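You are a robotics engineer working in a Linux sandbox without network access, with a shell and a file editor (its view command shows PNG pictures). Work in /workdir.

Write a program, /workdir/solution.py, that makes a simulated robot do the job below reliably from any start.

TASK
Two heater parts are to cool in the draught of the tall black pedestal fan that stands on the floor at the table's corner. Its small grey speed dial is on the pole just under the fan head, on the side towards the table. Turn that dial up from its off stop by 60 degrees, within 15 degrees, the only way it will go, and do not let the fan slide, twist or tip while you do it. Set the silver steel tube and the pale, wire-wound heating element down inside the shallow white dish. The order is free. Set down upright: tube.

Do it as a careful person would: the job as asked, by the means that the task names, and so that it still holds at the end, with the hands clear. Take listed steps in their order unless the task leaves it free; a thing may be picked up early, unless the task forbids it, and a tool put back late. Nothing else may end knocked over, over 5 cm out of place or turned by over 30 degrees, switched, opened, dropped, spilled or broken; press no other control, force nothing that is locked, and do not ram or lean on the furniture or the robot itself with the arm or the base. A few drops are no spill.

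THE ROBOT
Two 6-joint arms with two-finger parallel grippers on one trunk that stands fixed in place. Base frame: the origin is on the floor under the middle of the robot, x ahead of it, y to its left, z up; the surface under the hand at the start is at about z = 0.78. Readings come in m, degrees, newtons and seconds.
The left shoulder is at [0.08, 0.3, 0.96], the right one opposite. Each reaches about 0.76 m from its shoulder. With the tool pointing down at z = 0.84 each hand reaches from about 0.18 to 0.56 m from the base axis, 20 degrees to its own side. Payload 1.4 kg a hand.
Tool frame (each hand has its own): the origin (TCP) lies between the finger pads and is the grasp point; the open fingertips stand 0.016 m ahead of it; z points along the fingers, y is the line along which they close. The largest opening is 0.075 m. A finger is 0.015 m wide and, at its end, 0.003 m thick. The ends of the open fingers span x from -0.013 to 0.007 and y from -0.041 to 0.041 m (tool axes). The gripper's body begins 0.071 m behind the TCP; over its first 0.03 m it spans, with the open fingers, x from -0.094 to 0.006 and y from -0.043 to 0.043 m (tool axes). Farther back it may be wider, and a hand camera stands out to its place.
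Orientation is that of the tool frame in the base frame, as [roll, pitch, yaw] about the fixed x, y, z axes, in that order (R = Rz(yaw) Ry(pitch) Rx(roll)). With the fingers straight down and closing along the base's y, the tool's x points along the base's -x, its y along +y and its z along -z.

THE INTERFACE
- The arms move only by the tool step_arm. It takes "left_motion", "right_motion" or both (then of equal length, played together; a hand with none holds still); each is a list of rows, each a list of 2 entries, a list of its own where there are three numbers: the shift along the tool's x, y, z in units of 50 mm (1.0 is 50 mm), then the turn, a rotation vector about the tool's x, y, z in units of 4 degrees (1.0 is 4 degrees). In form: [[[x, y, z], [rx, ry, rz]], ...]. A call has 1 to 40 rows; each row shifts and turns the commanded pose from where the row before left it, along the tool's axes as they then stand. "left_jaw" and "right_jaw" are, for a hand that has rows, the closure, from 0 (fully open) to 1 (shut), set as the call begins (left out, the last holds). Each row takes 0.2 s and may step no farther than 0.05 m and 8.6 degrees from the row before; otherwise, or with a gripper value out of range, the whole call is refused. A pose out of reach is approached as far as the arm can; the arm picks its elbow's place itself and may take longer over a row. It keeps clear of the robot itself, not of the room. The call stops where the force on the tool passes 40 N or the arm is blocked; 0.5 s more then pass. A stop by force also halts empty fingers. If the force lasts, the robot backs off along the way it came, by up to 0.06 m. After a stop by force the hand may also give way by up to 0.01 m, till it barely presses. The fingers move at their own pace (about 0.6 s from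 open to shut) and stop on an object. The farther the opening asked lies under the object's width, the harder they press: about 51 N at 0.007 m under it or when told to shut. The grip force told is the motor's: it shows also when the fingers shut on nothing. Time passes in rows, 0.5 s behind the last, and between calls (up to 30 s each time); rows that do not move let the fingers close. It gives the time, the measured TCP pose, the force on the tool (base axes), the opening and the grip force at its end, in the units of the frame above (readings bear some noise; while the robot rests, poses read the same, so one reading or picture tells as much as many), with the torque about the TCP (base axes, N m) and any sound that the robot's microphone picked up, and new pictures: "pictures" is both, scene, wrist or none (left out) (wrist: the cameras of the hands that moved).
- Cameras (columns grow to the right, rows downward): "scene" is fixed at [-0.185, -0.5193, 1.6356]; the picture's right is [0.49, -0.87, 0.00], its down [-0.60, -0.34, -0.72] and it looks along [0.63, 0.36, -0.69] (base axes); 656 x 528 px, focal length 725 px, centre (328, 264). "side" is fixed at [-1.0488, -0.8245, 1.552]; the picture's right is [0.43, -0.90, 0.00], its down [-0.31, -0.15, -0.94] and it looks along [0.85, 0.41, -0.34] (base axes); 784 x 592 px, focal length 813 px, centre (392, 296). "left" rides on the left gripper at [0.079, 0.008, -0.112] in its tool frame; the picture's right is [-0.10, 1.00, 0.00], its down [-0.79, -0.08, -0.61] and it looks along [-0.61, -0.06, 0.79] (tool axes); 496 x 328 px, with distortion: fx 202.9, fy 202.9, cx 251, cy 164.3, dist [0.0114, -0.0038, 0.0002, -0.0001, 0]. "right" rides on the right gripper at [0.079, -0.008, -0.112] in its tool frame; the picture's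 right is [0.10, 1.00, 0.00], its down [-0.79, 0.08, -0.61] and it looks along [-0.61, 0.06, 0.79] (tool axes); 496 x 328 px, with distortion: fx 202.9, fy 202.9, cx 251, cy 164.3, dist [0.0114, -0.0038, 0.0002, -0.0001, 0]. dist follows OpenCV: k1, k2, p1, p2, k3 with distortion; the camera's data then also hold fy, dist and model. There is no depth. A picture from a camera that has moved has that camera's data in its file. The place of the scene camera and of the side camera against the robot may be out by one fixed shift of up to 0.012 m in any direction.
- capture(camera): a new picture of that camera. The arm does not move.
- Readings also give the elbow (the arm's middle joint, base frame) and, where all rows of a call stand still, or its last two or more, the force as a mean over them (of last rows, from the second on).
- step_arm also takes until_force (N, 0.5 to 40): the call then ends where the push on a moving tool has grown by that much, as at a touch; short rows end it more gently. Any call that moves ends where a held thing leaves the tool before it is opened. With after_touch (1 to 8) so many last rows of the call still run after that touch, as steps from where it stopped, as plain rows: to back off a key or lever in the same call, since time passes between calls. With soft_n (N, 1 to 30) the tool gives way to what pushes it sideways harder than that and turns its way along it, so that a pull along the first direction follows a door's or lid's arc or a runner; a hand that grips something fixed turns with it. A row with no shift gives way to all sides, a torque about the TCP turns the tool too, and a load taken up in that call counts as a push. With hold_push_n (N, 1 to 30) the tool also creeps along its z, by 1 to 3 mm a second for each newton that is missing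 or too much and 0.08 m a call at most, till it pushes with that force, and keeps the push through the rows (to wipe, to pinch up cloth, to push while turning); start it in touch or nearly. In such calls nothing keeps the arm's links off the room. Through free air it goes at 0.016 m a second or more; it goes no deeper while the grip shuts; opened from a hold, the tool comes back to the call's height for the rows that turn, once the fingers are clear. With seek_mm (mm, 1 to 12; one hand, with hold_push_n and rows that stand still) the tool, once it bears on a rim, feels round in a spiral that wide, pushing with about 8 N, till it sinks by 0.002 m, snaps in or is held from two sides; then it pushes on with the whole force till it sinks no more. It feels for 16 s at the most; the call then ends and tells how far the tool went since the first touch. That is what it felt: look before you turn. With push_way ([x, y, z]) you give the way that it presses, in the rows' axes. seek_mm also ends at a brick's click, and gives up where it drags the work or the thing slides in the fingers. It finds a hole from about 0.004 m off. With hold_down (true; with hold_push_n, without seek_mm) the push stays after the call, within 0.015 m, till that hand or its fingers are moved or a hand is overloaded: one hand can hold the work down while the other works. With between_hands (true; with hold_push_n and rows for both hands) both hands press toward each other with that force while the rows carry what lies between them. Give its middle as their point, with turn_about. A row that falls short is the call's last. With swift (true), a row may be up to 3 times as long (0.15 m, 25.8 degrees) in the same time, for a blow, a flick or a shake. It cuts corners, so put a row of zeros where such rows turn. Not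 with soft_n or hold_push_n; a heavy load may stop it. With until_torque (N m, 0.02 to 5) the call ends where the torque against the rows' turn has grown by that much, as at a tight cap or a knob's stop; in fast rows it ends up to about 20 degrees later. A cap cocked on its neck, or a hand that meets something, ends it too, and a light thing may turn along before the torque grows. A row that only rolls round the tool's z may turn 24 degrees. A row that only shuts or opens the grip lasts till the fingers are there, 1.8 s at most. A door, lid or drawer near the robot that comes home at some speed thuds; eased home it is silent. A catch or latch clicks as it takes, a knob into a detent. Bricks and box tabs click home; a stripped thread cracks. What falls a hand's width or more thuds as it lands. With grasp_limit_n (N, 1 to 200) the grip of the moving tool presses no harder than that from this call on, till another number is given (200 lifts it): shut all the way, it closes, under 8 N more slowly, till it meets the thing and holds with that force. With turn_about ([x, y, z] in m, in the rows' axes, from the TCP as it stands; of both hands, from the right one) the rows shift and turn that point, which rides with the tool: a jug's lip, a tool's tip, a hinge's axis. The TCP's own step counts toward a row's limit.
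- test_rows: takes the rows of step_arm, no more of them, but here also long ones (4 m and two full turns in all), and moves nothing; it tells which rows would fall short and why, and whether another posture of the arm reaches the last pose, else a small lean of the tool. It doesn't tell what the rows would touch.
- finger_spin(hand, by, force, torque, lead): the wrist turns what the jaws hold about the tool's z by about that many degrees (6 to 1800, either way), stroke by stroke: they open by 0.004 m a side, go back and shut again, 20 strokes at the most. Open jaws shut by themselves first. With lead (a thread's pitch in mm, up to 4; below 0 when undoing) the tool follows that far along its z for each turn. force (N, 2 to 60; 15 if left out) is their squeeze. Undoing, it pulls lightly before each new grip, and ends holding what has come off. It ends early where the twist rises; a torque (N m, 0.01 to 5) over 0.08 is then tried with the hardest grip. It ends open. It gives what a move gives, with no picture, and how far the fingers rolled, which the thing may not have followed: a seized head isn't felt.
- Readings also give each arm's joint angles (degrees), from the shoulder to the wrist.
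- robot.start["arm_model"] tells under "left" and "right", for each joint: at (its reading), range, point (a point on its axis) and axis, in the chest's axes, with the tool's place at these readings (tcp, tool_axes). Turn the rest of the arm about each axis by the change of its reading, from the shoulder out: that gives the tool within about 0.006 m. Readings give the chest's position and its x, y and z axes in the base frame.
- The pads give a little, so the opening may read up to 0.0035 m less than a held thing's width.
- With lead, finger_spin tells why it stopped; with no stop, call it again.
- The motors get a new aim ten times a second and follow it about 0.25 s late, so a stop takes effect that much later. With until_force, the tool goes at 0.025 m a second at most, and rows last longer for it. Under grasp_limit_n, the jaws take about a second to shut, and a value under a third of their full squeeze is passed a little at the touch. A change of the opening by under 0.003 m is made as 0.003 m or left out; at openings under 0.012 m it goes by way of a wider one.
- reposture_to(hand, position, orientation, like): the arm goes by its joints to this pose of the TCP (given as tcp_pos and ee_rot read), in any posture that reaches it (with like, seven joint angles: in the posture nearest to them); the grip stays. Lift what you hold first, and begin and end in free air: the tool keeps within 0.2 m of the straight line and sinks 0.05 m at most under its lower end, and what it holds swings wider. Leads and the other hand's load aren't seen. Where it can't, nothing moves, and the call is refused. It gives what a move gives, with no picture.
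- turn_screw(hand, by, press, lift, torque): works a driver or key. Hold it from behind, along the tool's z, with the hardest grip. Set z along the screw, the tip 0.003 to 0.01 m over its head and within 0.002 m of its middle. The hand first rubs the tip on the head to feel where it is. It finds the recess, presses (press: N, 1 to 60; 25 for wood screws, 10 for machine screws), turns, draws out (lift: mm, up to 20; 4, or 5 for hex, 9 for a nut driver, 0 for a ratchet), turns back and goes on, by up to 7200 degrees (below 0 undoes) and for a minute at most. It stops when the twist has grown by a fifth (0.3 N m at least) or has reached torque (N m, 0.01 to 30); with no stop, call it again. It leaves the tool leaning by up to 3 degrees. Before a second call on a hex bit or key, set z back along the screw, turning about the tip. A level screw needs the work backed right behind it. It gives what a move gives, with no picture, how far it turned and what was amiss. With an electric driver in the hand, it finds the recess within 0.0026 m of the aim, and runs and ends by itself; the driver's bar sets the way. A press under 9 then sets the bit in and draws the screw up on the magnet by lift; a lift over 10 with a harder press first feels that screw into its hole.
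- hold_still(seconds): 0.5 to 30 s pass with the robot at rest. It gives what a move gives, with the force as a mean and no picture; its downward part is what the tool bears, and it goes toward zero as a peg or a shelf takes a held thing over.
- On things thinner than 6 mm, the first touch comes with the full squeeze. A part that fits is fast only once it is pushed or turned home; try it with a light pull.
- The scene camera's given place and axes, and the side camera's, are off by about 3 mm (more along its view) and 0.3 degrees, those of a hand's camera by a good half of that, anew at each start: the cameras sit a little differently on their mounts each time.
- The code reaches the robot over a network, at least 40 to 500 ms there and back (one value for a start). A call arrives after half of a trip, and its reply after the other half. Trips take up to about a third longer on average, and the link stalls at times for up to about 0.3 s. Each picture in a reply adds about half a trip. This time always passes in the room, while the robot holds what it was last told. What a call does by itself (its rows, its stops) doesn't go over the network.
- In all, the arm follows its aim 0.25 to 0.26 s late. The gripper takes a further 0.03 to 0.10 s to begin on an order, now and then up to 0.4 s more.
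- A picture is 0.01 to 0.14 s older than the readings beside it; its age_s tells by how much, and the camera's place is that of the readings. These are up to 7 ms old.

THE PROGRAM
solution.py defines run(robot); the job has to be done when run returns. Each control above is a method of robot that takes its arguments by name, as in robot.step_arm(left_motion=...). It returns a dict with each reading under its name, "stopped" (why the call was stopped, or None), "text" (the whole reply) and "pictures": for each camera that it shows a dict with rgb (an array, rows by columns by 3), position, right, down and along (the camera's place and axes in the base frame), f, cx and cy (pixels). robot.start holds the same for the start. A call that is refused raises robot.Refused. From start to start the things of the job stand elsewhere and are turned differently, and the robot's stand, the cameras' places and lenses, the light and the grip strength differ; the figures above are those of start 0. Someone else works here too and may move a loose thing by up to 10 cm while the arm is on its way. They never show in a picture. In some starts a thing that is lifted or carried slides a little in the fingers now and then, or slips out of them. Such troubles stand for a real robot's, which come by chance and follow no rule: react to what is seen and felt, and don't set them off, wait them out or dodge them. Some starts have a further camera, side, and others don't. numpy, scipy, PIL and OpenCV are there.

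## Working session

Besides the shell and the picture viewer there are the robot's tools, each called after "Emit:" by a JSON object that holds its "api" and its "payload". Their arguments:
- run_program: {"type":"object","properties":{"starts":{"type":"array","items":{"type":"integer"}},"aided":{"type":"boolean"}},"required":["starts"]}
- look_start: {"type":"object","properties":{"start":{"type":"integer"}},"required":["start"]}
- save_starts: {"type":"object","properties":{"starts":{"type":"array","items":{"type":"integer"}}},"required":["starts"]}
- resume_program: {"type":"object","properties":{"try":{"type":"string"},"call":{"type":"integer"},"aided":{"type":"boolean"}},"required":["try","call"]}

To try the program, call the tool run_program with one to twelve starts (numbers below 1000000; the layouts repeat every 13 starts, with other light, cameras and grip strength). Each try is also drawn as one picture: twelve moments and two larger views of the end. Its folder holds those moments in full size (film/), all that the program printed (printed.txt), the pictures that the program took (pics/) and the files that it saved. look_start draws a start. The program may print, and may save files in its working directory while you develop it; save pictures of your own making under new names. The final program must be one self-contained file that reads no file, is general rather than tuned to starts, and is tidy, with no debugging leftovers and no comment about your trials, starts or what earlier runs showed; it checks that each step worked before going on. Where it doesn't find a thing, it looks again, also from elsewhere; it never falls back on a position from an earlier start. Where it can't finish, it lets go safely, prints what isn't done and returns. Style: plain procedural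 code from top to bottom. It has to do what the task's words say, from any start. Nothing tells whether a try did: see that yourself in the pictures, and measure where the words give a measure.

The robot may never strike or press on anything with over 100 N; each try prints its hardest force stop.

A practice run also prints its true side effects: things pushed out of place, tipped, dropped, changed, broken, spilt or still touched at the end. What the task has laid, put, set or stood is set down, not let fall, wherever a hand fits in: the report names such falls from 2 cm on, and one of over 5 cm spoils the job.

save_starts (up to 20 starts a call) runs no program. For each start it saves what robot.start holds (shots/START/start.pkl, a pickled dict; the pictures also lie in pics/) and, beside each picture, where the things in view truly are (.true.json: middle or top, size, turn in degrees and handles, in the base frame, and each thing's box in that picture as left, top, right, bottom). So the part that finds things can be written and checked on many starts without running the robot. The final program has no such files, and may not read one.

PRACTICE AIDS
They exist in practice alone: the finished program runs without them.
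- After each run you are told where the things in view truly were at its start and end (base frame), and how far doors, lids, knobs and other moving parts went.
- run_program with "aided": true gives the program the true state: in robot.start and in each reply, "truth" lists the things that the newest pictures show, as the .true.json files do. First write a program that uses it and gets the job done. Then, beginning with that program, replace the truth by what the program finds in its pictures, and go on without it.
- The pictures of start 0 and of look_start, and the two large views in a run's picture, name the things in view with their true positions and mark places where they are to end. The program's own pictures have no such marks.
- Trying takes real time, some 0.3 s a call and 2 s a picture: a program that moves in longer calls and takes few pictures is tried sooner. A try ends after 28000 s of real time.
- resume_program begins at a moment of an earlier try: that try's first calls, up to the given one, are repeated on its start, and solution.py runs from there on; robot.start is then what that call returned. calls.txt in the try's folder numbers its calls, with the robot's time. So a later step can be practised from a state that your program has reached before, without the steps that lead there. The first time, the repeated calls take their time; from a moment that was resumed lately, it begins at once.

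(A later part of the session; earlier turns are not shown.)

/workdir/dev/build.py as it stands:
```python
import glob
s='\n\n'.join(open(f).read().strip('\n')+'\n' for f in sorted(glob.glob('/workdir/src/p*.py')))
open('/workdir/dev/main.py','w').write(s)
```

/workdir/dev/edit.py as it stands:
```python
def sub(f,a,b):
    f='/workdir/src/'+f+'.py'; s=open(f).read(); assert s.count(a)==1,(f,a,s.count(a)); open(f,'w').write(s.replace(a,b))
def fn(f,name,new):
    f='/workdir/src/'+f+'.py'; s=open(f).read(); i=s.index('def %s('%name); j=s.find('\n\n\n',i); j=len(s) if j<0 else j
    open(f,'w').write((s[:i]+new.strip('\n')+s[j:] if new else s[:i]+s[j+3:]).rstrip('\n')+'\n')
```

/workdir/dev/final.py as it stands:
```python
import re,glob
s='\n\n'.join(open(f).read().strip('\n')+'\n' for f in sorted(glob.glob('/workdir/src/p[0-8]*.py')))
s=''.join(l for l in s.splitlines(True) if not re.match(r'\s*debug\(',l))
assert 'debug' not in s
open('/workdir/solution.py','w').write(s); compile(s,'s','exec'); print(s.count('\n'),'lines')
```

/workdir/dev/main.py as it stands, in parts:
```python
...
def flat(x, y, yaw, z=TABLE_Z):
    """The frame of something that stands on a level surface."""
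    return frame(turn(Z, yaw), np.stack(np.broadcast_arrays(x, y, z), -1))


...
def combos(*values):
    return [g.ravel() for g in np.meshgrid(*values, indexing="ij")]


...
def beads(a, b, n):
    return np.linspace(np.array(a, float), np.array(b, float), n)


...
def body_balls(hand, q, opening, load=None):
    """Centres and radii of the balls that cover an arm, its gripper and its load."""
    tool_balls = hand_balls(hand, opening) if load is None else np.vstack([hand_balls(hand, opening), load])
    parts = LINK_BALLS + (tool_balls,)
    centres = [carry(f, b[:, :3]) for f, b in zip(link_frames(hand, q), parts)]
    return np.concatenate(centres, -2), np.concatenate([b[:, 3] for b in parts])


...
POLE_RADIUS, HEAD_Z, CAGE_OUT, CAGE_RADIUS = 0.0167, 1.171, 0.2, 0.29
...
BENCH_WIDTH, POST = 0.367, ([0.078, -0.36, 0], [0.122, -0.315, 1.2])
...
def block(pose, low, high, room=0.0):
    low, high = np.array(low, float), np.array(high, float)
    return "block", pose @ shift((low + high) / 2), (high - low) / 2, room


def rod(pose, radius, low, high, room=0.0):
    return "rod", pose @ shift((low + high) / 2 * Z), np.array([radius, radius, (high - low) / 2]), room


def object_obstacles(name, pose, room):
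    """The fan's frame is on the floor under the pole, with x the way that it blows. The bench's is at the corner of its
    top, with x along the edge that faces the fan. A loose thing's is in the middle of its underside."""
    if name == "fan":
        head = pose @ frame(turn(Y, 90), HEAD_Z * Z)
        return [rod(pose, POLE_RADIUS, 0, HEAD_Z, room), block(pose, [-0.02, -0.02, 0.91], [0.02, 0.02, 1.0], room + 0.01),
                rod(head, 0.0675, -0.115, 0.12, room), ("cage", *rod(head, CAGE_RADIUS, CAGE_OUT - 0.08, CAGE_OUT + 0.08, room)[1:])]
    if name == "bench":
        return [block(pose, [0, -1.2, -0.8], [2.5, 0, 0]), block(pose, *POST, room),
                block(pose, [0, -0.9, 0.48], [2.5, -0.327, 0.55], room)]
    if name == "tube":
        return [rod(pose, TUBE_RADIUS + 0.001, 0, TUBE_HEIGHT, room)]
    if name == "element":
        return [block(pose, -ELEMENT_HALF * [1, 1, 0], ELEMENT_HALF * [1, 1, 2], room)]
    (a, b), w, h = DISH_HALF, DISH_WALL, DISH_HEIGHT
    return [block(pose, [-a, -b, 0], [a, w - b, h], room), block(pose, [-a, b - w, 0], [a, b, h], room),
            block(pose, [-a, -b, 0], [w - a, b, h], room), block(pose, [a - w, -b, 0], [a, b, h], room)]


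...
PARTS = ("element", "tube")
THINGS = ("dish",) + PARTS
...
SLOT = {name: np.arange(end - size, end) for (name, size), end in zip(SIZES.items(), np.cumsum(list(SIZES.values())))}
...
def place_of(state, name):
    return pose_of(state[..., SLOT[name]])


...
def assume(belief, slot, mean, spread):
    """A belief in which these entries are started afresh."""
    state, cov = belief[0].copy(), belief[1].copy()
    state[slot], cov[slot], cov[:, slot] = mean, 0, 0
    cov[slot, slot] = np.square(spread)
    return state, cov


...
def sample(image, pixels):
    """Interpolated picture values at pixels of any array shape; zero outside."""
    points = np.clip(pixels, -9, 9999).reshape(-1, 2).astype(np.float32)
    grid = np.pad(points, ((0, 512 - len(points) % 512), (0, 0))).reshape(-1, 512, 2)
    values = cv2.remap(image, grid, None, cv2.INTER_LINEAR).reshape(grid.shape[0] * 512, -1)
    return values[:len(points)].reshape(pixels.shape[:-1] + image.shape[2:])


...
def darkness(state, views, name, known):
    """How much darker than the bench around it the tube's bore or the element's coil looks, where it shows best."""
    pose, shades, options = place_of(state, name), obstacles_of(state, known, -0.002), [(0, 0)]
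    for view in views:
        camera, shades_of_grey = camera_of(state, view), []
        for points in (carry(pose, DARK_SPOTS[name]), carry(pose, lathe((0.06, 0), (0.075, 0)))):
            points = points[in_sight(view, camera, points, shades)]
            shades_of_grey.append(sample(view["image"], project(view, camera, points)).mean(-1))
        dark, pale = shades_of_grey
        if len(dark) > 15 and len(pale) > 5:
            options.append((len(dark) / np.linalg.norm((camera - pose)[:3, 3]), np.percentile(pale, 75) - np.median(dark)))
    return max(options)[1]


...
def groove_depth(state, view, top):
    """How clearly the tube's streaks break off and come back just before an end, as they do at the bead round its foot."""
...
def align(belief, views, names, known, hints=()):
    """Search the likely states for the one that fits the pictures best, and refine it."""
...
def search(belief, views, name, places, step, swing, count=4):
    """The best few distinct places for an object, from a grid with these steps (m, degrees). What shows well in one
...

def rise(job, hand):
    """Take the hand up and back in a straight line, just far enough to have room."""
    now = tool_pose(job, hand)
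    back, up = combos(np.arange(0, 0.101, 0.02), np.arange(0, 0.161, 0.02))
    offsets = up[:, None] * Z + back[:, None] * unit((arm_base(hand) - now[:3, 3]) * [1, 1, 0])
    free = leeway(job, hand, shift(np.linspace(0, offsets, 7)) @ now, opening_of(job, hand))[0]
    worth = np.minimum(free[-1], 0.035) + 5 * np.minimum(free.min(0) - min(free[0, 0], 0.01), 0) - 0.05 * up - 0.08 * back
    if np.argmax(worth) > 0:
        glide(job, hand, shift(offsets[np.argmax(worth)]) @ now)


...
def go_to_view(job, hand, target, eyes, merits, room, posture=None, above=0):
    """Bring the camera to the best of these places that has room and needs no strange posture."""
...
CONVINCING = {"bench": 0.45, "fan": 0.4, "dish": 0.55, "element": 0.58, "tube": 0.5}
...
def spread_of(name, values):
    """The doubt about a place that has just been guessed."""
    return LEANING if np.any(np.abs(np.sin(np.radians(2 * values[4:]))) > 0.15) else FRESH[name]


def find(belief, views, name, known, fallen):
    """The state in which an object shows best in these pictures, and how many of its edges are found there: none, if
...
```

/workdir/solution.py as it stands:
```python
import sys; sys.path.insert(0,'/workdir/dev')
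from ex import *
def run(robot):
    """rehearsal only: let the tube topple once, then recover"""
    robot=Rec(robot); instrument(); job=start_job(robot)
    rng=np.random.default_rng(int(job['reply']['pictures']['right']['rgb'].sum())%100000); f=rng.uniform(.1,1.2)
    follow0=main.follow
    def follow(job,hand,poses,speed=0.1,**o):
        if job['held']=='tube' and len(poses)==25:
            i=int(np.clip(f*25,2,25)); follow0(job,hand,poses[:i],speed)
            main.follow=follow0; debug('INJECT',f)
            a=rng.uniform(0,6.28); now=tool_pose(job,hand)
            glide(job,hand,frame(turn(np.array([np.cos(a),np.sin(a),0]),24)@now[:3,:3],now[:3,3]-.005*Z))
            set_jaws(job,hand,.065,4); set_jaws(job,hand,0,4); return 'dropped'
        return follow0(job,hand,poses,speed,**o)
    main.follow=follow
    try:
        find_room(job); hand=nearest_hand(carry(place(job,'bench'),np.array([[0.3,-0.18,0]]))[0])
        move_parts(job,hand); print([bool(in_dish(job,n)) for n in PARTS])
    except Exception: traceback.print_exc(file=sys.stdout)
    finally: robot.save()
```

```bash
cd /workdir; cp final_022.py solution.py; grep -v tally runs/027_start28/printed.txt | cut -c1-220 | tail -90
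```

```text
[True, False]
```

View /workdir/runs/027_start28/film.png

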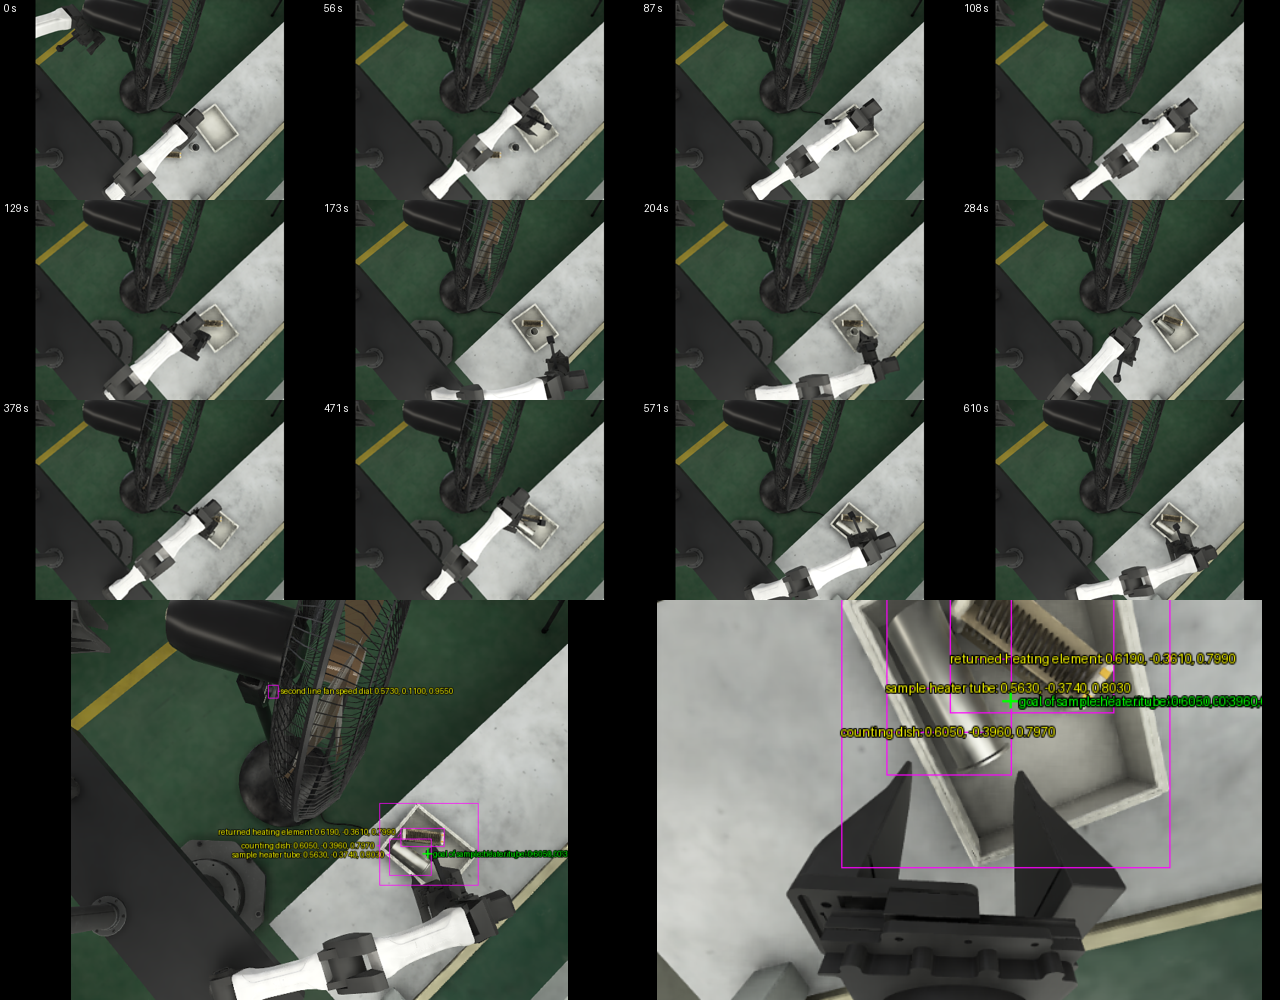

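```bash
cd /workdir; grep -n -v "tally" runs/027_start28/debug.txt | cut -c1-230 | sed -n '/INJECT/,$p' | head -110
```

```text
65:INJECT 1.0220174425129396
66:dropped t 161.7 None F [-1.1, 1.2, -1.7] w 0.0 0.2 
68:LOOK 12 call 41 t 161.7 seen ['be', 'fa', 'di', 'el']  di [-1, -1, 0] el [-1, -1, 0]
70:find tube [  0.563  -0.412 165.616   0.792   2.315  25.144] 32 [33. 46.] [18, 20, 20, 18, 5, 4, 4, 4, 30, 32, 31, 22, -7]
72:LOOK 13 call 44 t 172.8 seen ['be', 'fa', 'di', 'el', 'tu']  di [-1, -1, 0] el [-1, -1, 0] tu [-3, 16, 2]
74:find tube [ 0.552 -0.378 26.68   0.793  0.518 21.644] 35 [50. 69.] [19, 20, 20, 20, 4, 3, 5, 5, 30, 35, 32, 22, 33]
75:LOOK 14 call 46 t 183.3 seen ['be', 'fa', 'di', 'el', 'tu']  di [-1, -1, 0] el [-1, -1, 0] tu [-2, 16, -1]
77:find tube [ 0.568 -0.41  -6.232  0.784 -0.002 -0.022] 78 [147. 227.] [78, -3, 2, -7, 53, 53, 46, 50, 24, 36, 34, 39, 14]
79:LOOK 15 call 57 t 216.6 seen ['be', 'fa', 'di', 'el', 'tu']  di [-2, -1, 0] el [-2, -1, 1] tu [-2, -2, 0]
80:plan [('tube', 'dish')] 0.01 0.17 [[0.61, 0.18, 0.3, -0.59, 0.43, -0.72, -0.02, 0.69]]
82:LOOK 16 call 60 t 238.6 seen ['be', 'fa', 'di', 'el', 'tu']  di [-3, -1, 0] el [-1, -1, 1] tu [-3, -1, 0]
83:take 0.035 True t 238.6 None F [-0.1, -0.3, -2.0] w 0.0632 0.1  off [-21.7 -20.1  59.5] 0.9
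85:LOOK 17 call 62 t 242.8 seen ['be', 'fa', 'di', 'el', 'tu']  di [-3, -1, 0] el [-1, 0, 0] tu [-3, -1, 0]
86:take 0 True t 242.8 None F [-2.7, 1.1, 1.1] w 0.0632 0.1  off [-6.8 -8.7 34.9] 1.3
87:shut t 249.4 None F [-3.2, 0.9, 0.9] w 0.0374 25.0  off [-0.6  0.9 -2.3] 0.4
88:lost t 253.3 stopped in row 10 (right hand): the held thing left the tool; the commanded pose is now the measured one F [8.1, -3.7, 1.6] w 0.0018 0.0 
89:lifted t 253.3 stopped in row 10 (right hand): the held thing left the tool; the commanded pose is now the measured one F [8.1, -3.7, 1.6] w 0.0018 0.0  off [ 0.6 -1.2 73.1] 0.2
90:dropped t 253.3 stopped in row 10 (right hand): the held thing left the tool; the commanded pose is now the measured one F [8.1, -3.7, 1.6] w 0.0018 0.0 
92:find element [  0.614  -0.371 118.675   0.784   0.019   0.   ] 36 [58. 66.] [36, 34, 36, 10, 28]
94:find tube [  0.168  -0.285 118.943   0.8     0.018  89.996] 17 [ 6. 15.] [4, 4, 4, 3, 17, 16, 13, 16, 13, 13, 9, 11, -6]
95:find tube [  0.186  -0.285 112.162   0.8     0.016  89.991] 16 [ 6. 19.] [4, 4, 4, 3, 17, 16, 13, 16, 13, 13, 9, 11, -6]
96:find tube [ 0.264 -0.264 98.533  0.8    0.016 89.991] 16 [11. 35.] [4, 4, 4, 3, 17, 16, 13, 16, 13, 13, 9, 11, -6]
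97:find tube [  0.201  -0.293 110.96    0.8     0.018  89.996] 13 [ 4. 19.] [4, 4, 4, 3, 17, 16, 13, 16, 13, 13, 9, 11, -6]
98:find tube [   0.53    -0.304 -157.529    0.797   -0.136   58.141] 13 [ 8. 23.] [4, 4, 4, 3, 17, 16, 13, 16, 13, 13, 9, 11, -6]
99:find tube [   0.535   -0.293 -150.683    0.797   -0.044   58.502] 13 [ 7. 28.] [4, 4, 4, 3, 17, 16, 13, 16, 13, 13, 9, 11, -6]
100:find tube [  0.592  -0.312 155.47    0.797   0.174  58.228] 11 [ 4. 13.] [4, 4, 4, 3, 17, 16, 13, 16, 13, 13, 9, 11, -6]
101:find tube [  0.599  -0.308 162.751   0.795   0.081  47.847] 9 [ 3. 11.] [4, 4, 4, 3, 17, 16, 13, 16, 13, 13, 9, 11, -6]
102:find tube [  0.361  -0.263 -60.599   0.78   -0.013  -0.014] 4 [24. 66.] [4, 4, 4, 3, 17, 16, 13, 16, 13, 13, 9, 11, -6]
103:find tube [ 0.363 -0.265 44.58   0.78  -0.012 -0.014] 4 [25. 67.] [4, 4, 4, 3, 17, 16, 13, 16, 13, 13, 9, 11, -6]
104:find tube [ 0.355 -0.257 47.006  0.78  -0.012 -0.014] 4 [24. 67.] [4, 4, 4, 3, 17, 16, 13, 16, 13, 13, 9, 11, -6]
105:find tube [ 0.363 -0.264 32.666  0.78  -0.012 -0.015] 3 [25. 66.] [4, 4, 4, 3, 17, 16, 13, 16, 13, 13, 9, 11, -6]
106:find tube [ 0.558 -0.4    0.44   0.78  -0.002 -0.   ] -6 [19. 69.] [4, 4, 4, 3, 17, 16, 13, 16, 13, 13, 9, 11, -6]
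107:LOOK 18 call 68 t 260.4 seen ['be', 'fa', 'di', 'el']  di [-2, -1, 0] el [-2, 0, 1]
109:find tube [   0.526   -0.319 -130.494    0.789    0.873   28.124] 17 [12. 34.] [-2, 2, 3, 2, 14, 15, 16, 15, 17, 17, 13, 16, -4]
110:find tube [  0.571  -0.293 -98.369   0.795  -0.049  48.365] 17 [ 9. 28.] [-2, 2, 3, 2, 14, 15, 16, 15, 17, 17, 13, 16, -4]
111:find tube [ 0.232 -0.259 99.987  0.8    0.016 89.992] 16 [ 7. 14.] [-2, 2, 3, 2, 14, 15, 16, 15, 17, 17, 13, 16, -4]
112:find tube [   0.539   -0.31  -113.968    0.789    0.265   29.317] 16 [14. 36.] [-2, 2, 3, 2, 14, 15, 16, 15, 17, 17, 13, 16, -4]
113:find tube [  0.234  -0.262 100.587   0.8     0.016  89.992] 15 [ 7. 16.] [-2, 2, 3, 2, 14, 15, 16, 15, 17, 17, 13, 16, -4]
114:find tube [ 0.869 -0.245 66.318  0.8    0.006 89.983] 15 [15. 70.] [-2, 2, 3, 2, 14, 15, 16, 15, 17, 17, 13, 16, -4]
115:find tube [ 0.877 -0.237 63.279  0.8    0.006 89.983] 14 [16. 74.] [-2, 2, 3, 2, 14, 15, 16, 15, 17, 17, 13, 16, -4]
116:find tube [  0.544  -0.298 -96.38    0.789  -0.007  29.737] 13 [11. 36.] [-2, 2, 3, 2, 14, 15, 16, 15, 17, 17, 13, 16, -4]
117:find tube [  0.34   -0.582 -86.158   0.78   -0.012  -0.014] 3 [17. 46.] [-2, 2, 3, 2, 14, 15, 16, 15, 17, 17, 13, 16, -4]
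118:find tube [  0.34   -0.582 180.083   0.78   -0.012  -0.014] 2 [16. 45.] [-2, 2, 3, 2, 14, 15, 16, 15, 17, 17, 13, 16, -4]
119:find tube [  0.578  -0.399 -82.388   0.784  -0.012  -0.014] 2 [21. 64.] [-2, 2, 3, 2, 14, 15, 16, 15, 17, 17, 13, 16, -4]
120:find tube [  0.54   -0.398 120.447   0.784  -0.012  -0.014] -2 [ 8. 32.] [-2, 2, 3, 2, 14, 15, 16, 15, 17, 17, 13, 16, -4]
121:find tube [ 0.578 -0.4   -0.115  0.78   0.001 -0.001] -4 [19. 65.] [-2, 2, 3, 2, 14, 15, 16, 15, 17, 17, 13, 16, -4]
122:LOOK 19 call 70 t 273.4 seen ['be', 'fa', 'di', 'el']  di [-2, -1, 0] el [-1, 0, 1]
124:find tube [   0.573   -0.412 -168.741    0.806   -0.614   74.685] 37 [40. 43.] [0, -11, -7, -4, 13, 28, 9, 9, 37, 16, 15, 11, -13]
126:LOOK 20 call 72 t 284.2 seen ['be', 'fa', 'di', 'el', 'tu']  di [-2, -1, 0] el [-2, -1, 1] tu [-2, -1, 6]
128:LOOK 21 call 74 t 296.4 seen ['be', 'fa', 'di', 'el', 'tu']  di [-2, -1, 0] el [-2, -1, 1] tu [-2, -2, 5]
130:find tube [   0.573   -0.414 -171.089    0.805    0.774   76.304] 96 [ 74. 133.] [-8, -25, -14, -3, 64, 59, 11, 15, 85, 96, 46, -2, 90]
132:LOOK 22 call 83 t 326.1 seen ['be', 'fa', 'di', 'el', 'tu']  di [-2, -1, 0] el [-1, 0, 1] tu [-1, 0, 1]
133:grooves [[0.31, 0.0], [0.0, 0.0], [0.0, 0.03], [0.51, 0.5]]
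134:plan [('tube', 'dish')] 3.11 1.03 [[-0.5, 1.0, -0.44, -0.31, 0.47, 0.35, -0.75, -0.7]]
135:plan [('tube', 'bench'), ('tube', 'dish')] 2.92 1.21 [[-0.89, -0.58, -0.49, -0.43, 1.0, 0.89, -0.86, -0.83], [0.39, -0.22, -0.52, -0.5, 0.41, -0.04, -0.13, 0.41]]
136:plan [('tube', 'side'), ('tube', 'dish')] 3.22 1.04 [[-0.5, 1.0, -0.65, -0.66, -0.99, 0.39, -0.74, 0.42], [-0.38, 0.39, 0.37, -0.56, 0.3, 0.09, -0.07, -0.97]]
137:plan [('tube', 'nearer'), ('tube', 'dish')] 2.58 1.09 [[-0.57, 1.0, -0.84, -0.62, -0.59, 0.44, -0.14, 0.38], [-0.37, 0.44, 0.16, -0.48, 0.34, 0.06, -0.01, -0.03]]
139:LOOK 23 call 86 t 361.7 seen ['be', 'di', 'el', 'tu']  di [-2, 0, 0] el [-2, 1, 1] tu [-1, 0, 1]
140:take 0.035 True t 361.7 None F [-4.1, -0.2, -0.5] w 0.0636 0.1  off [ 0.4  8.6 69.5] 0.8
142:LOOK 24 call 89 t 367.7 seen ['be', 'di', 'el', 'tu']  di [-2, 0, 0] el [-2, 1, 1] tu [-1, 0, 1]
143:take 0 True t 367.7 None F [-6.6, -0.6, -0.9] w 0.0636 0.0  off [-0.3  7.8 36.8] 0.4
144:shut t 377.8 None F [0.0, 0.0, 2.8] w 0.0402 22.7  off [ 2.4 -0.2 -0.4] 1.1
146:find dish [ 0.603 -0.397 96.852  0.78   0.02  -0.017] 122 [183. 197.] [122, 122, 122, 117, 114]
148:find element [  0.617  -0.363 130.263   0.784   0.024   0.002] 65 [ 99. 113.] [64, 65, 64, 62, 61]
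150:find tube [   0.57    -0.422 -168.889    0.804    0.012   90.022] 70 [48. 74.] [-4, -3, -10, -1, 70, 69, 69, 65, 62, 62, 38, 41, 53]
152:LOOK 25 call 96 t 389.5 seen ['be', 'fa', 'di', 'el', 'tu']  di [-2, -1, 0] el [-1, -1, 1] tu [-3, -2, 1]
154:find tube [   0.568   -0.419 -169.614    0.804   -0.05    82.272] 42 [28. 57.] [0, 2, -1, 1, 37, 38, 31, 30, 42, 40, 29, 30, 40]
155:LOOK 26 call 98 t 405.0 seen ['be', 'fa', 'di', 'el', 'tu']  di [-2, -1, 0] el [-2, -1, 1] tu [-4, -1, 1]
157:find tube [   0.57    -0.422 -168.745    0.803    0.012   90.025] 114 [ 65. 150.] [-21, -17, -10, -11, 114, 107, 112, 108, 104, 102, 70, 58, 114]
159:LOOK 27 call 109 t 440.2 seen ['be', 'fa', 'di', 'el', 'tu']  di [-2, -1, 1] el [-1, -2, 0] tu [-2, -2, 0]
160:grooves [[0.54, 0.0], [0.0, 0.06], [0.0, 0.0], [0.0, 0.01]]
161:plan [('tube', 'dish')] 3.59 1.19 [[-0.66, 0.08, -0.81, -0.35, 0.46, 0.27, -0.77, -0.64]]
162:plan [('tube', 'bench'), ('tube', 'dish')] 2.78 1.19 [[-0.68, -0.34, -0.84, -0.44, 0.87, 0.87, -0.81, 0.78], [0.43, 0.09, 0.71, -0.57, 0.31, 0.67, 0.03, -1.0]]
163:plan [('tube', 'side'), ('tube', 'dish')] 2.49 1.2 [[-0.43, -0.73, -0.23, -0.39, 0.92, -0.6, -0.84, -0.55], [-0.37, 0.4, 0.58, -0.5, 0.42, -0.16, 0.09, -0.37]]
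164:plan [('tube', 'nearer'), ('tube', 'dish')] 2.81 1.16 [[-0.43, -0.99, -0.26, -0.55, -0.21, 0.41, -0.14, 0.11], [-0.34, 0.53, 0.54, -0.56, 0.34, -0.12, 0.26, 0.01]]
166:find tube [   0.569   -0.424 -167.449    0.804    0.015   90.025] 38 [33. 52.] [-1, 1, 2, -2, 38, 37, 26, 8, 35, 34, 25, 28, 36]
168:LOOK 28 call 112 t 475.0 seen ['be', 'fa', 'di', 'el', 'tu']  di [-2, -1, 1] el [-2, -1, 0] tu [-6, -4, 1]
170:find tube [   0.569   -0.419 -165.819    0.804    0.208   76.651] 45 [36. 52.] [4, 4, 4, -2, 37, 39, 20, 15, 45, 40, 44, 37, 39]
171:LOOK 29 call 114 t 485.4 seen ['be', 'fa', 'di', 'el', 'tu']  di [-2, -1, 1] el [-1, -1, 0] tu [-6, -3, 1]
173:find tube [   0.572   -0.422 -164.104    0.804    0.007   90.034] 95 [ 55. 126.] [-11, -11, 5, 0, 88, 95, 81, 80, 87, 93, 94, 47, 93]
175:LOOK 30 call 125 t 530.3 seen ['be', 'fa', 'di', 'el', 'tu']  di [-2, -1, 1] el [-1, -1, 0] tu [-4, -2, 1]
176:grooves [[0.62, 0.0], [0.0, 0.0], [0.7, 0.01], [0.52, 0.0]]
177:plan [('tube', 'dish')] 3.3 1.2 [[-0.52, 0.75, -0.59, -0.44, 0.44, 0.27, -0.97, -0.46]]
178:plan [('tube', 'bench'), ('tube', 'dish')] 2.63 1.2 [[-0.68, -0.33, -0.21, -0.41, 0.95, 0.89, -0.78, -0.35], [0.7, 0.01, -0.57, -0.53, 0.36, -0.07, 0.03, 0.12]]
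179:plan [('tube', 'side'), ('tube', 'dish')] 2.42 1.2 [[-0.38, -0.59, -0.38, -0.66, -0.21, 0.44, -0.83, 0.48], [-0.36, 0.47, 0.16, -0.56, 0.38, 0.06, 0.18, 1.0]]
180:plan [('tube', 'nearer'), ('tube', 'dish')] 2.94 1.16 [[-0.32, -0.49, -0.02, -0.56, -0.18, 0.43, -0.63, -0.05], [-0.35, 0.56, 0.2, -0.42, 0.5, -0.25, 0.07, -0.55]]
182:find tube [   0.568   -0.415 -167.728    0.803   -0.157   78.16 ] 38 [26. 38.] [10, 10, 6, 6, 32, 28, 31, 15, 38, 18, 20, 19, 32]
184:LOOK 31 call 128 t 561.1 seen ['be', 'fa', 'di', 'el', 'tu']  di [-2, -1, 1] el [-2, -1, 0] tu [-8, 5, 14]
186:find tube [   0.566   -0.415 -169.333    0.808   -1.445   77.814] 65 [34. 68.] [2, 2, 1, 1, 46, 53, 56, 45, 63, 64, 49, 53, 65]
187:LOOK 32 call 130 t 571.3 seen ['be', 'fa', 'di', 'el', 'tu']  di [-2, -1, 1] el [-2, -1, 0] tu [-8, 5, 16]
189:find tube [   0.571   -0.422 -166.726    0.804   -0.      90.046] 93 [ 57. 128.] [17, 17, 11, 18, 93, 93, 90, 90, 83, 92, 81, 87, 89]
191:LOOK 33 call 141 t 610.0 seen ['be', 'fa', 'di', 'el', 'tu']  di [-2, -1, 1] el [-1, -2, 1] tu [-3, -2, 0]
192:grooves [[0.35, 0.0], [0.0, 0.0], [0.0, 0.03], [0.53, 0.12]]
```

```bash
cd /workdir/dev; awk '{ if (length($0)>125) print FILENAME":"FNR": "length($0)": "$0 }' ../src/p[0-8]*.py; cat ../src/p4.py
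```

```text
../src/p1.py:190: 133:                 rod(head, 0.0675, -0.115, 0.12, room), ("cage", *rod(head, CAGE_RADIUS, CAGE_OUT - 0.08, CAGE_OUT + 0.08, room)[1:])]
../src/p3b.py:21: 127:         scores = cv2.filter2D(sample(plan, turned[..., ::-1] * 100 + 130), -1, pattern, None, (33, 20), 0, cv2.BORDER_CONSTANT)
../src/p3b.py:38: 126:     x, y, yaw = combos(np.arange(0, 0.9, step), np.arange(-0.005, 0.015 - BENCH_WIDTH, -step), np.arange(0, 180, 1.5 * swing))
../src/p3b.py:91: 129:     fits = [align(assume(belief, SLOT[name], guess, spread_of(name, guess)), views, [name], known + [name]) for guess in guesses]
../src/p3b.py:98: 126:         elif found > max(25, CONVINCING[name] * visible) and (name not in PARTS or darkness(state, views, name, known) > 0.5):
../src/p3b.py:117: 131:             state, found = find((job["belief"][0], job["belief"][1] + 0.1 * before[1]), views, name, others, name in job["fallen"])
../src/p3b.py:123: 127:             gone = [name for name in THINGS if name in wanted and name in names and tally[name][0] < 0.35 * tally[name][1] - 5]
../src/p3b.py:148: 135:     go_to_view(job, hand, target, target + offsets, -8 * np.linalg.norm(offsets[:, :2], axis=1), 0.035, above=12 * bool(job["fallen"]))
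../src/p3b.py:220: 131:         evidence += sum(groove_depth(job["belief"][0], view, False) - groove_depth(job["belief"][0], view, True) for view in views)
../src/p3b.py:221: 131:         debug("grooves", [[round(float(groove_depth(job["belief"][0], view, top)), 2) for top in (False, True)] for view in views])
../src/p5.py:9: 131: MARGINS = {"fan": (0.012, 0.05), "bench": (0.005, 0.035), "dish": (0.002, 0.025), "element": (0.004, 0.035), "tube": (0.005, 0.04)}
../src/p5.py:66: 130:             centres, radii = body_balls(hand, q, opening, beads([0, -opening / 2, 0.01, 0.003], [0, opening / 2, 0.01, 0.003], 7))
../src/p6.py:65: 135:     costs = (np.maximum(1 - free / 0.035, 0) ** 2 + 5 * np.maximum(0.1 - np.minimum(x, -y), 0)).mean(1) + np.abs(bends) @ [0.3, 0.3, 5]
# ---------------------------------------------------------------- the dial
# The cage leaves no room in front of the dial, so the hand takes it by the rim from the side and swings round its axis.

DIAL_TURN, DIAL_STROKE, DIAL_OPENING = 60, 22, 0.044


def dial_grip(job, side, swing, back=0.0):
    """The tool at the dial's rim, swung the way that turns it up; side 1 is the side of the OFF mark."""
    level = frame(turn(Z, -17 * side) @ np.array([-X, side * Z, side * Y]).T, [DIAL_OUT + 0.002, -side * (back + 0.001), 0])
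    return place(job, "fan") @ frame(turn(X, -np.asarray(swing)), DIAL_Z * Z) @ level


def choose_dial_grip(job):
    """The hand, the side and the middle angle of the stroke that has the most room."""
    options, swings = [], np.arange(-25, 26, 2.5)
    for hand in HANDS:
        for side in (1, -1):
            poses = np.array([dial_grip(job, side, swings, back) for back in (0, 0.04, 0.08)])
            free, q = leeway(job, hand, poses, DIAL_OPENING)
            worth = (free + 0.0002 * np.minimum(joint_margin(q), 20)).min(0) - 0.003 * np.abs(q[0, :, 4]) / 45
            options += [(worth[i - 4:i + 5].min(), hand, side, swings[i]) for i in range(4, len(swings) - 4)]
    return max(options)


def watch_fan(job, hand):
    """Look at the fan with a hand's camera. Returns the picture, or None if the fan was not recognised in it."""
    views = photograph(job, hand)
    belief, _, tally = align(job["belief"], views, ["fan"], job["known"])
    found, visible = tally["fan"]
    debug("fan", tally["fan"].round(), belief[0][SLOT["fan"]], belief[0][SLOT[hand]][:12].round(1))
    if found < max(12, 0.4 * visible):
        return None
    job["belief"] = belief
    return views[0]


def go_to_dial_view(job, hand, side, room):
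    """Bring the camera to where it sees the face of the dial."""
    fan, knob = place(job, "fan"), np.array([DIAL_OUT, 0, DIAL_Z])
    offsets = job["rng"].uniform([0.02, 0.05, -0.12], [0.13, 0.24, 0.14], (12000, 3)) * [1, -side, 1]
    merits = np.log(offsets[:, 0] / (offsets ** 2).sum(1)) + 3 * offsets[:, 2]
    posture = solve_joints(hand, dial_grip(job, side, 0, 0.05))
    return go_to_view(job, hand, carry(fan, knob[None]), carry(fan, knob + offsets), merits, room, posture, 13)


def pointer_angle(job, view):
    """The angle from OFF at which a bright line best matches the dial's face, and how well it does (up to 1; 0 if a
    finger is in the way). Smooth shading is taken out of both, as the face is glossy."""
    eye, face = eyes_of(job["belief"][0], view, "fan"), DIAL_OUT + DIAL_HALF + 0.0011
    disc = project(view, eye, facing(lathe(*[(r, face) for r in np.linspace(0.002, 0.0075, 12)]), DIAL_Z))
    angles, line = np.arange(-15, 196), beads([face, -0.002, 0], [face, -0.0105, 0], 12)
    lines = project(view, eye, carry(frame(turn(X, -angles), DIAL_Z * Z), line))
    patterns = np.exp(-((disc - lines[:, :, None]) ** 2).sum(-1) / 2).sum(1)
    u, v = (disc - disc.mean(0)).T
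    shading = np.linalg.qr(np.transpose([u ** i * v ** j for i in range(5) for j in range(5 - i)]))[0]
    seen, patterns = (unit(a - a @ shading @ shading.T) for a in (sample(view["image"], disc).mean(-1), patterns))
    return angles[np.argmax(patterns @ seen)], (patterns @ seen).max() * sample(view["free"], disc).min()


def read_dial(job, hand, side):
    """The dial's angle as its pointer shows it, or None."""
    for _ in range(6):
        view = watch_fan(job, hand) if go_to_dial_view(job, hand, side, 0.015) else None
        if view is not None:
            angle, sureness = pointer_angle(job, view)
            debug("pointer", angle, sureness)
            if sureness > 0.55:
                return angle
    return None


def stroke_dial(job, hand, side, middle, degrees):
    """Turn the dial by this much in short strokes. Returns how much of it the hand has made with a good grip."""
    count = int(np.ceil(abs(1.04 * degrees) / DIAL_STROKE))
    swings = middle + np.linspace(-0.52, 0.52, 9) * degrees / count
    if not travel(job, hand, dial_grip(job, side, swings[0], 0.08), 0.01):
        return 0
    for back in (0.035, 0):
        if watch_fan(job, hand) is None or glide(job, hand, dial_grip(job, side, swings[0], back), 0.04):
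            glide(job, hand, dial_grip(job, side, swings[0], 0.08))
            return 0
    watch_fan(job, hand)
    made, swing = 0, swings[0]
    for _ in range(count):
        if swing != swings[0] and follow(job, hand, dial_grip(job, side, swings[::-1][1:]), 0.04):
            break
        swing = swings[0]
        settle(job, hand, dial_grip(job, side, swing))
        set_jaws(job, hand, 0, 6, grasp_limit_n=30)
        debug("shut", job=job, hand=hand, goal=dial_grip(job, side, swing))
        held = abs(opening_of(job, hand) - 2 * DIAL_RADIUS) < 0.005
        if held:
            held, swing = not follow(job, hand, dial_grip(job, side, swings[1:]), 0.03), swings[-1]
        debug("swung", job=job, hand=hand, goal=dial_grip(job, side, swing))
        set_jaws(job, hand, DIAL_OPENING)
        if not held:
            break
        made += degrees / count
    glide(job, hand, dial_grip(job, side, swing, 0.08), 0.05)
    return made


def turn_dial(job):
    """Returns what is amiss, or None."""
    worth, hand, side, _ = choose_dial_grip(job)
    if worth < -0.02:
        return "no hand reaches the dial"
    set_jaws(job, hand, DIAL_OPENING, 1)
    if not any(go_to_dial_view(job, hand, side, 0.035) and watch_fan(job, hand) for _ in range(4)):
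        return "the dial was not found"
    angle = 0
    for _ in range(5):
        clicks = job["clicks"]
        made = stroke_dial(job, hand, side, choose_dial_grip(job)[3], DIAL_TURN - angle)
        seen, in_detent = read_dial(job, hand, side), job["clicks"] > clicks
        if seen is None and not in_detent:
            return "the dial's pointer could not be read"
        angle = angle + made if seen is None else seen
        if abs(angle - DIAL_TURN) < (20 if in_detent else 7):
            return None
    return f"the dial stands at about {angle:.0f} degrees"
```

```bash
cd /workdir/dev; python - <<'E'
from edit import *
sub('p1',"""        return [rod(pose, POLE_RADIUS, 0, HEAD_Z, room), block(pose, [-0.02, -0.02, 0.91], [0.02, 0.02, 1.0], room + 0.01),
                rod(head, 0.0675, -0.115, 0.12, room), ("cage", *rod(head, CAGE_RADIUS, CAGE_OUT - 0.08, CAGE_OUT + 0.08, room)[1:])]
""","""        cage = "cage", *rod(head, CAGE_RADIUS, CAGE_OUT - 0.08, CAGE_OUT + 0.08, room)[1:]
        return [rod(pose, POLE_RADIUS, 0, HEAD_Z, room), block(pose, [-0.02, -0.02, 0.91], [0.02, 0.02, 1.0], room + 0.01),
                rod(head, 0.0675, -0.115, 0.12, room), cage]
""")
sub('p3b',"""        scores = cv2.filter2D(sample(plan, turned[..., ::-1] * 100 + 130), -1, pattern, None, (33, 20), 0, cv2.BORDER_CONSTANT)
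""","""        turned_plan = sample(plan, turned[..., ::-1] * 100 + 130)
        scores = cv2.filter2D(turned_plan, -1, pattern, None, (33, 20), 0, cv2.BORDER_CONSTANT)
""")
sub('p3b',"""    x, y, yaw = combos(np.arange(0, 0.9, step), np.arange(-0.005, 0.015 - BENCH_WIDTH, -step), np.arange(0, 180, 1.5 * swing))
    spots = place_of(state, "bench") @ flat(x, y, yaw, 0)
""","""    along, across = np.arange(0, 0.9, step), np.arange(-0.005, 0.015 - BENCH_WIDTH, -step)
    spots = place_of(state, "bench") @ flat(*combos(along, across, np.arange(0, 180, 1.5 * swing)), 0)
""")
sub('p3b',"""    fits = [align(assume(belief, SLOT[name], guess, spread_of(name, guess)), views, [name], known + [name]) for guess in guesses]
""","""    beliefs = [assume(belief, SLOT[name], guess, spread_of(name, guess)) for guess in guesses]
    fits = [align(guessed, views, [name], known + [name]) for guessed in beliefs]
""")
sub('p3b',"""        elif found > max(25, CONVINCING[name] * visible) and (name not in PARTS or darkness(state, views, name, known) > 0.5):
            return state, found
""","""        elif found > max(25, CONVINCING[name] * visible):
            if name not in PARTS or darkness(state, views, name, known) > 0.5:
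                return state, found
""")
sub('p3b',"""            state, found = find((job["belief"][0], job["belief"][1] + 0.1 * before[1]), views, name, others, name in job["fallen"])
""","""            doubtful = job["belief"][0], job["belief"][1] + 0.1 * before[1]
            state, found = find(doubtful, views, name, others, name in job["fallen"])
""")
sub('p3b',"""            gone = [name for name in THINGS if name in wanted and name in names and tally[name][0] < 0.35 * tally[name][1] - 5]
""","""            gone = [name for name in names if name in THINGS and name in wanted
                    and tally[name][0] < 0.35 * tally[name][1] - 5]
""")
sub('p3b',"""    rise(job, hand)
    go_to_view(job, hand, target, target + offsets, -8 * np.linalg.norm(offsets[:, :2], axis=1), 0.035, above=12 * bool(job["fallen"]))
""","""    merits = -8 * np.linalg.norm(offsets[:, :2], axis=1)
    rise(job, hand)
    go_to_view(job, hand, target, target + offsets, merits, 0.035, above=12 if job["fallen"] else 0)
""")
sub('p3b',"""        evidence += sum(groove_depth(job["belief"][0], view, False) - groove_depth(job["belief"][0], view, True) for view in views)
""","""        for view in views:
            evidence += groove_depth(job["belief"][0], view, False) - groove_depth(job["belief"][0], view, True)
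""")
sub('p5',"""MARGINS = {"fan": (0.012, 0.05), "bench": (0.005, 0.035), "dish": (0.002, 0.025), "element": (0.004, 0.035), "tube": (0.005, 0.04)}
""","""MARGINS = {"fan": (0.012, 0.05), "bench": (0.005, 0.035), "dish": (0.002, 0.025), "element": (0.004, 0.035),
           "tube": (0.005, 0.04)}
""")
sub('p5',"""            centres, radii = body_balls(hand, q, opening, beads([0, -opening / 2, 0.01, 0.003], [0, opening / 2, 0.01, 0.003], 7))
""","""            between_jaws = beads([0, -opening / 2, 0.01, 0.003], [0, opening / 2, 0.01, 0.003], 7)
            centres, radii = body_balls(hand, q, opening, between_jaws)
""")
sub('p6',"""    costs = (np.maximum(1 - free / 0.035, 0) ** 2 + 5 * np.maximum(0.1 - np.minimum(x, -y), 0)).mean(1) + np.abs(bends) @ [0.3, 0.3, 5]
""","""    crowding, near_edge = np.maximum(1 - free / 0.035, 0), np.maximum(0.1 - np.minimum(x, -y), 0)
    costs = (crowding ** 2 + 5 * near_edge).mean(1) + np.abs(bends) @ [0.3, 0.3, 5]
""")
E
python build.py; python final.py; cd ..; awk '{ if (length($0)>125) print FILENAME":"FNR": "length($0) }' solution.py
python - <<'E'
import ast,re,collections
s=open('/workdir/solution.py').read(); t=ast.parse(s)
loads=collections.Counter(n.id for n in ast.walk(t) if isinstance(n,ast.Name) and isinstance(n.ctx,ast.Load))
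for n in t.body:
    if isinstance(n,ast.FunctionDef) and not loads[n.name]: print('unused fn',n.name)
    if isinstance(n,ast.Assign):
        for x in ast.walk(n):
            if isinstance(x,ast.Name) and isinstance(x.ctx,ast.Store) and not loads[x.id]: print('unused const',x.id)
for f in ast.walk(t):
    if isinstance(f,ast.FunctionDef):
        L={n.id for n in ast.walk(f) if isinstance(n,ast.Name) and isinstance(n.ctx,ast.Load)}
        S={n.id for n in ast.walk(f) if isinstance(n,ast.Name) and isinstance(n.ctx,ast.Store)}|{a.arg for a in f.args.args}
        u=S-L-{'_'}
        if u: print(f.name,u)
print([l for l in s.splitlines() if re.search(r'truth|open\(|debug|print|pickle',l)])
E
# measured grip widths in earlier tries
grep -h "^shut" runs/0{17,21,26,27}_start*/debug.txt | grep -o "w 0\.[0-9]*" | sort | uniq -c | awk '{printf "%s:%s ",$3,$1}'
```

```text
1696 lines
unused fn run
['    print("Not done: " + "; ".join(amiss) if amiss else "Done: both parts are in the dish and the dial is turned up.")']
0.0:2 0.0269:6 0.027:3 0.0272:5 0.0273:14 0.0274:14 0.0275:12 0.0276:10 0.0277:8 0.0302:1 0.0303:4 0.0304:33 0.0305:7 0.0306:7 0.0307:1 0.0367:3 0.0368:2 0.0371:1 0.0372:3 0.0374:5 0.0375:3 0.0376:1 0.0377:2 0.0378:6 0.0379:1 0.038:15 0.0381:9 0.0382:12 0.0383:3 0.0384:1 0.0386:1 0.0387:2 0.039:1 0.0402:1 0.0405:1 0.0407:1 0.0413:1 0.0417:1 0.042:1 0.0421:1 0.0422:3 0.0424:5 0.0425:6 0.0433:1 
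```

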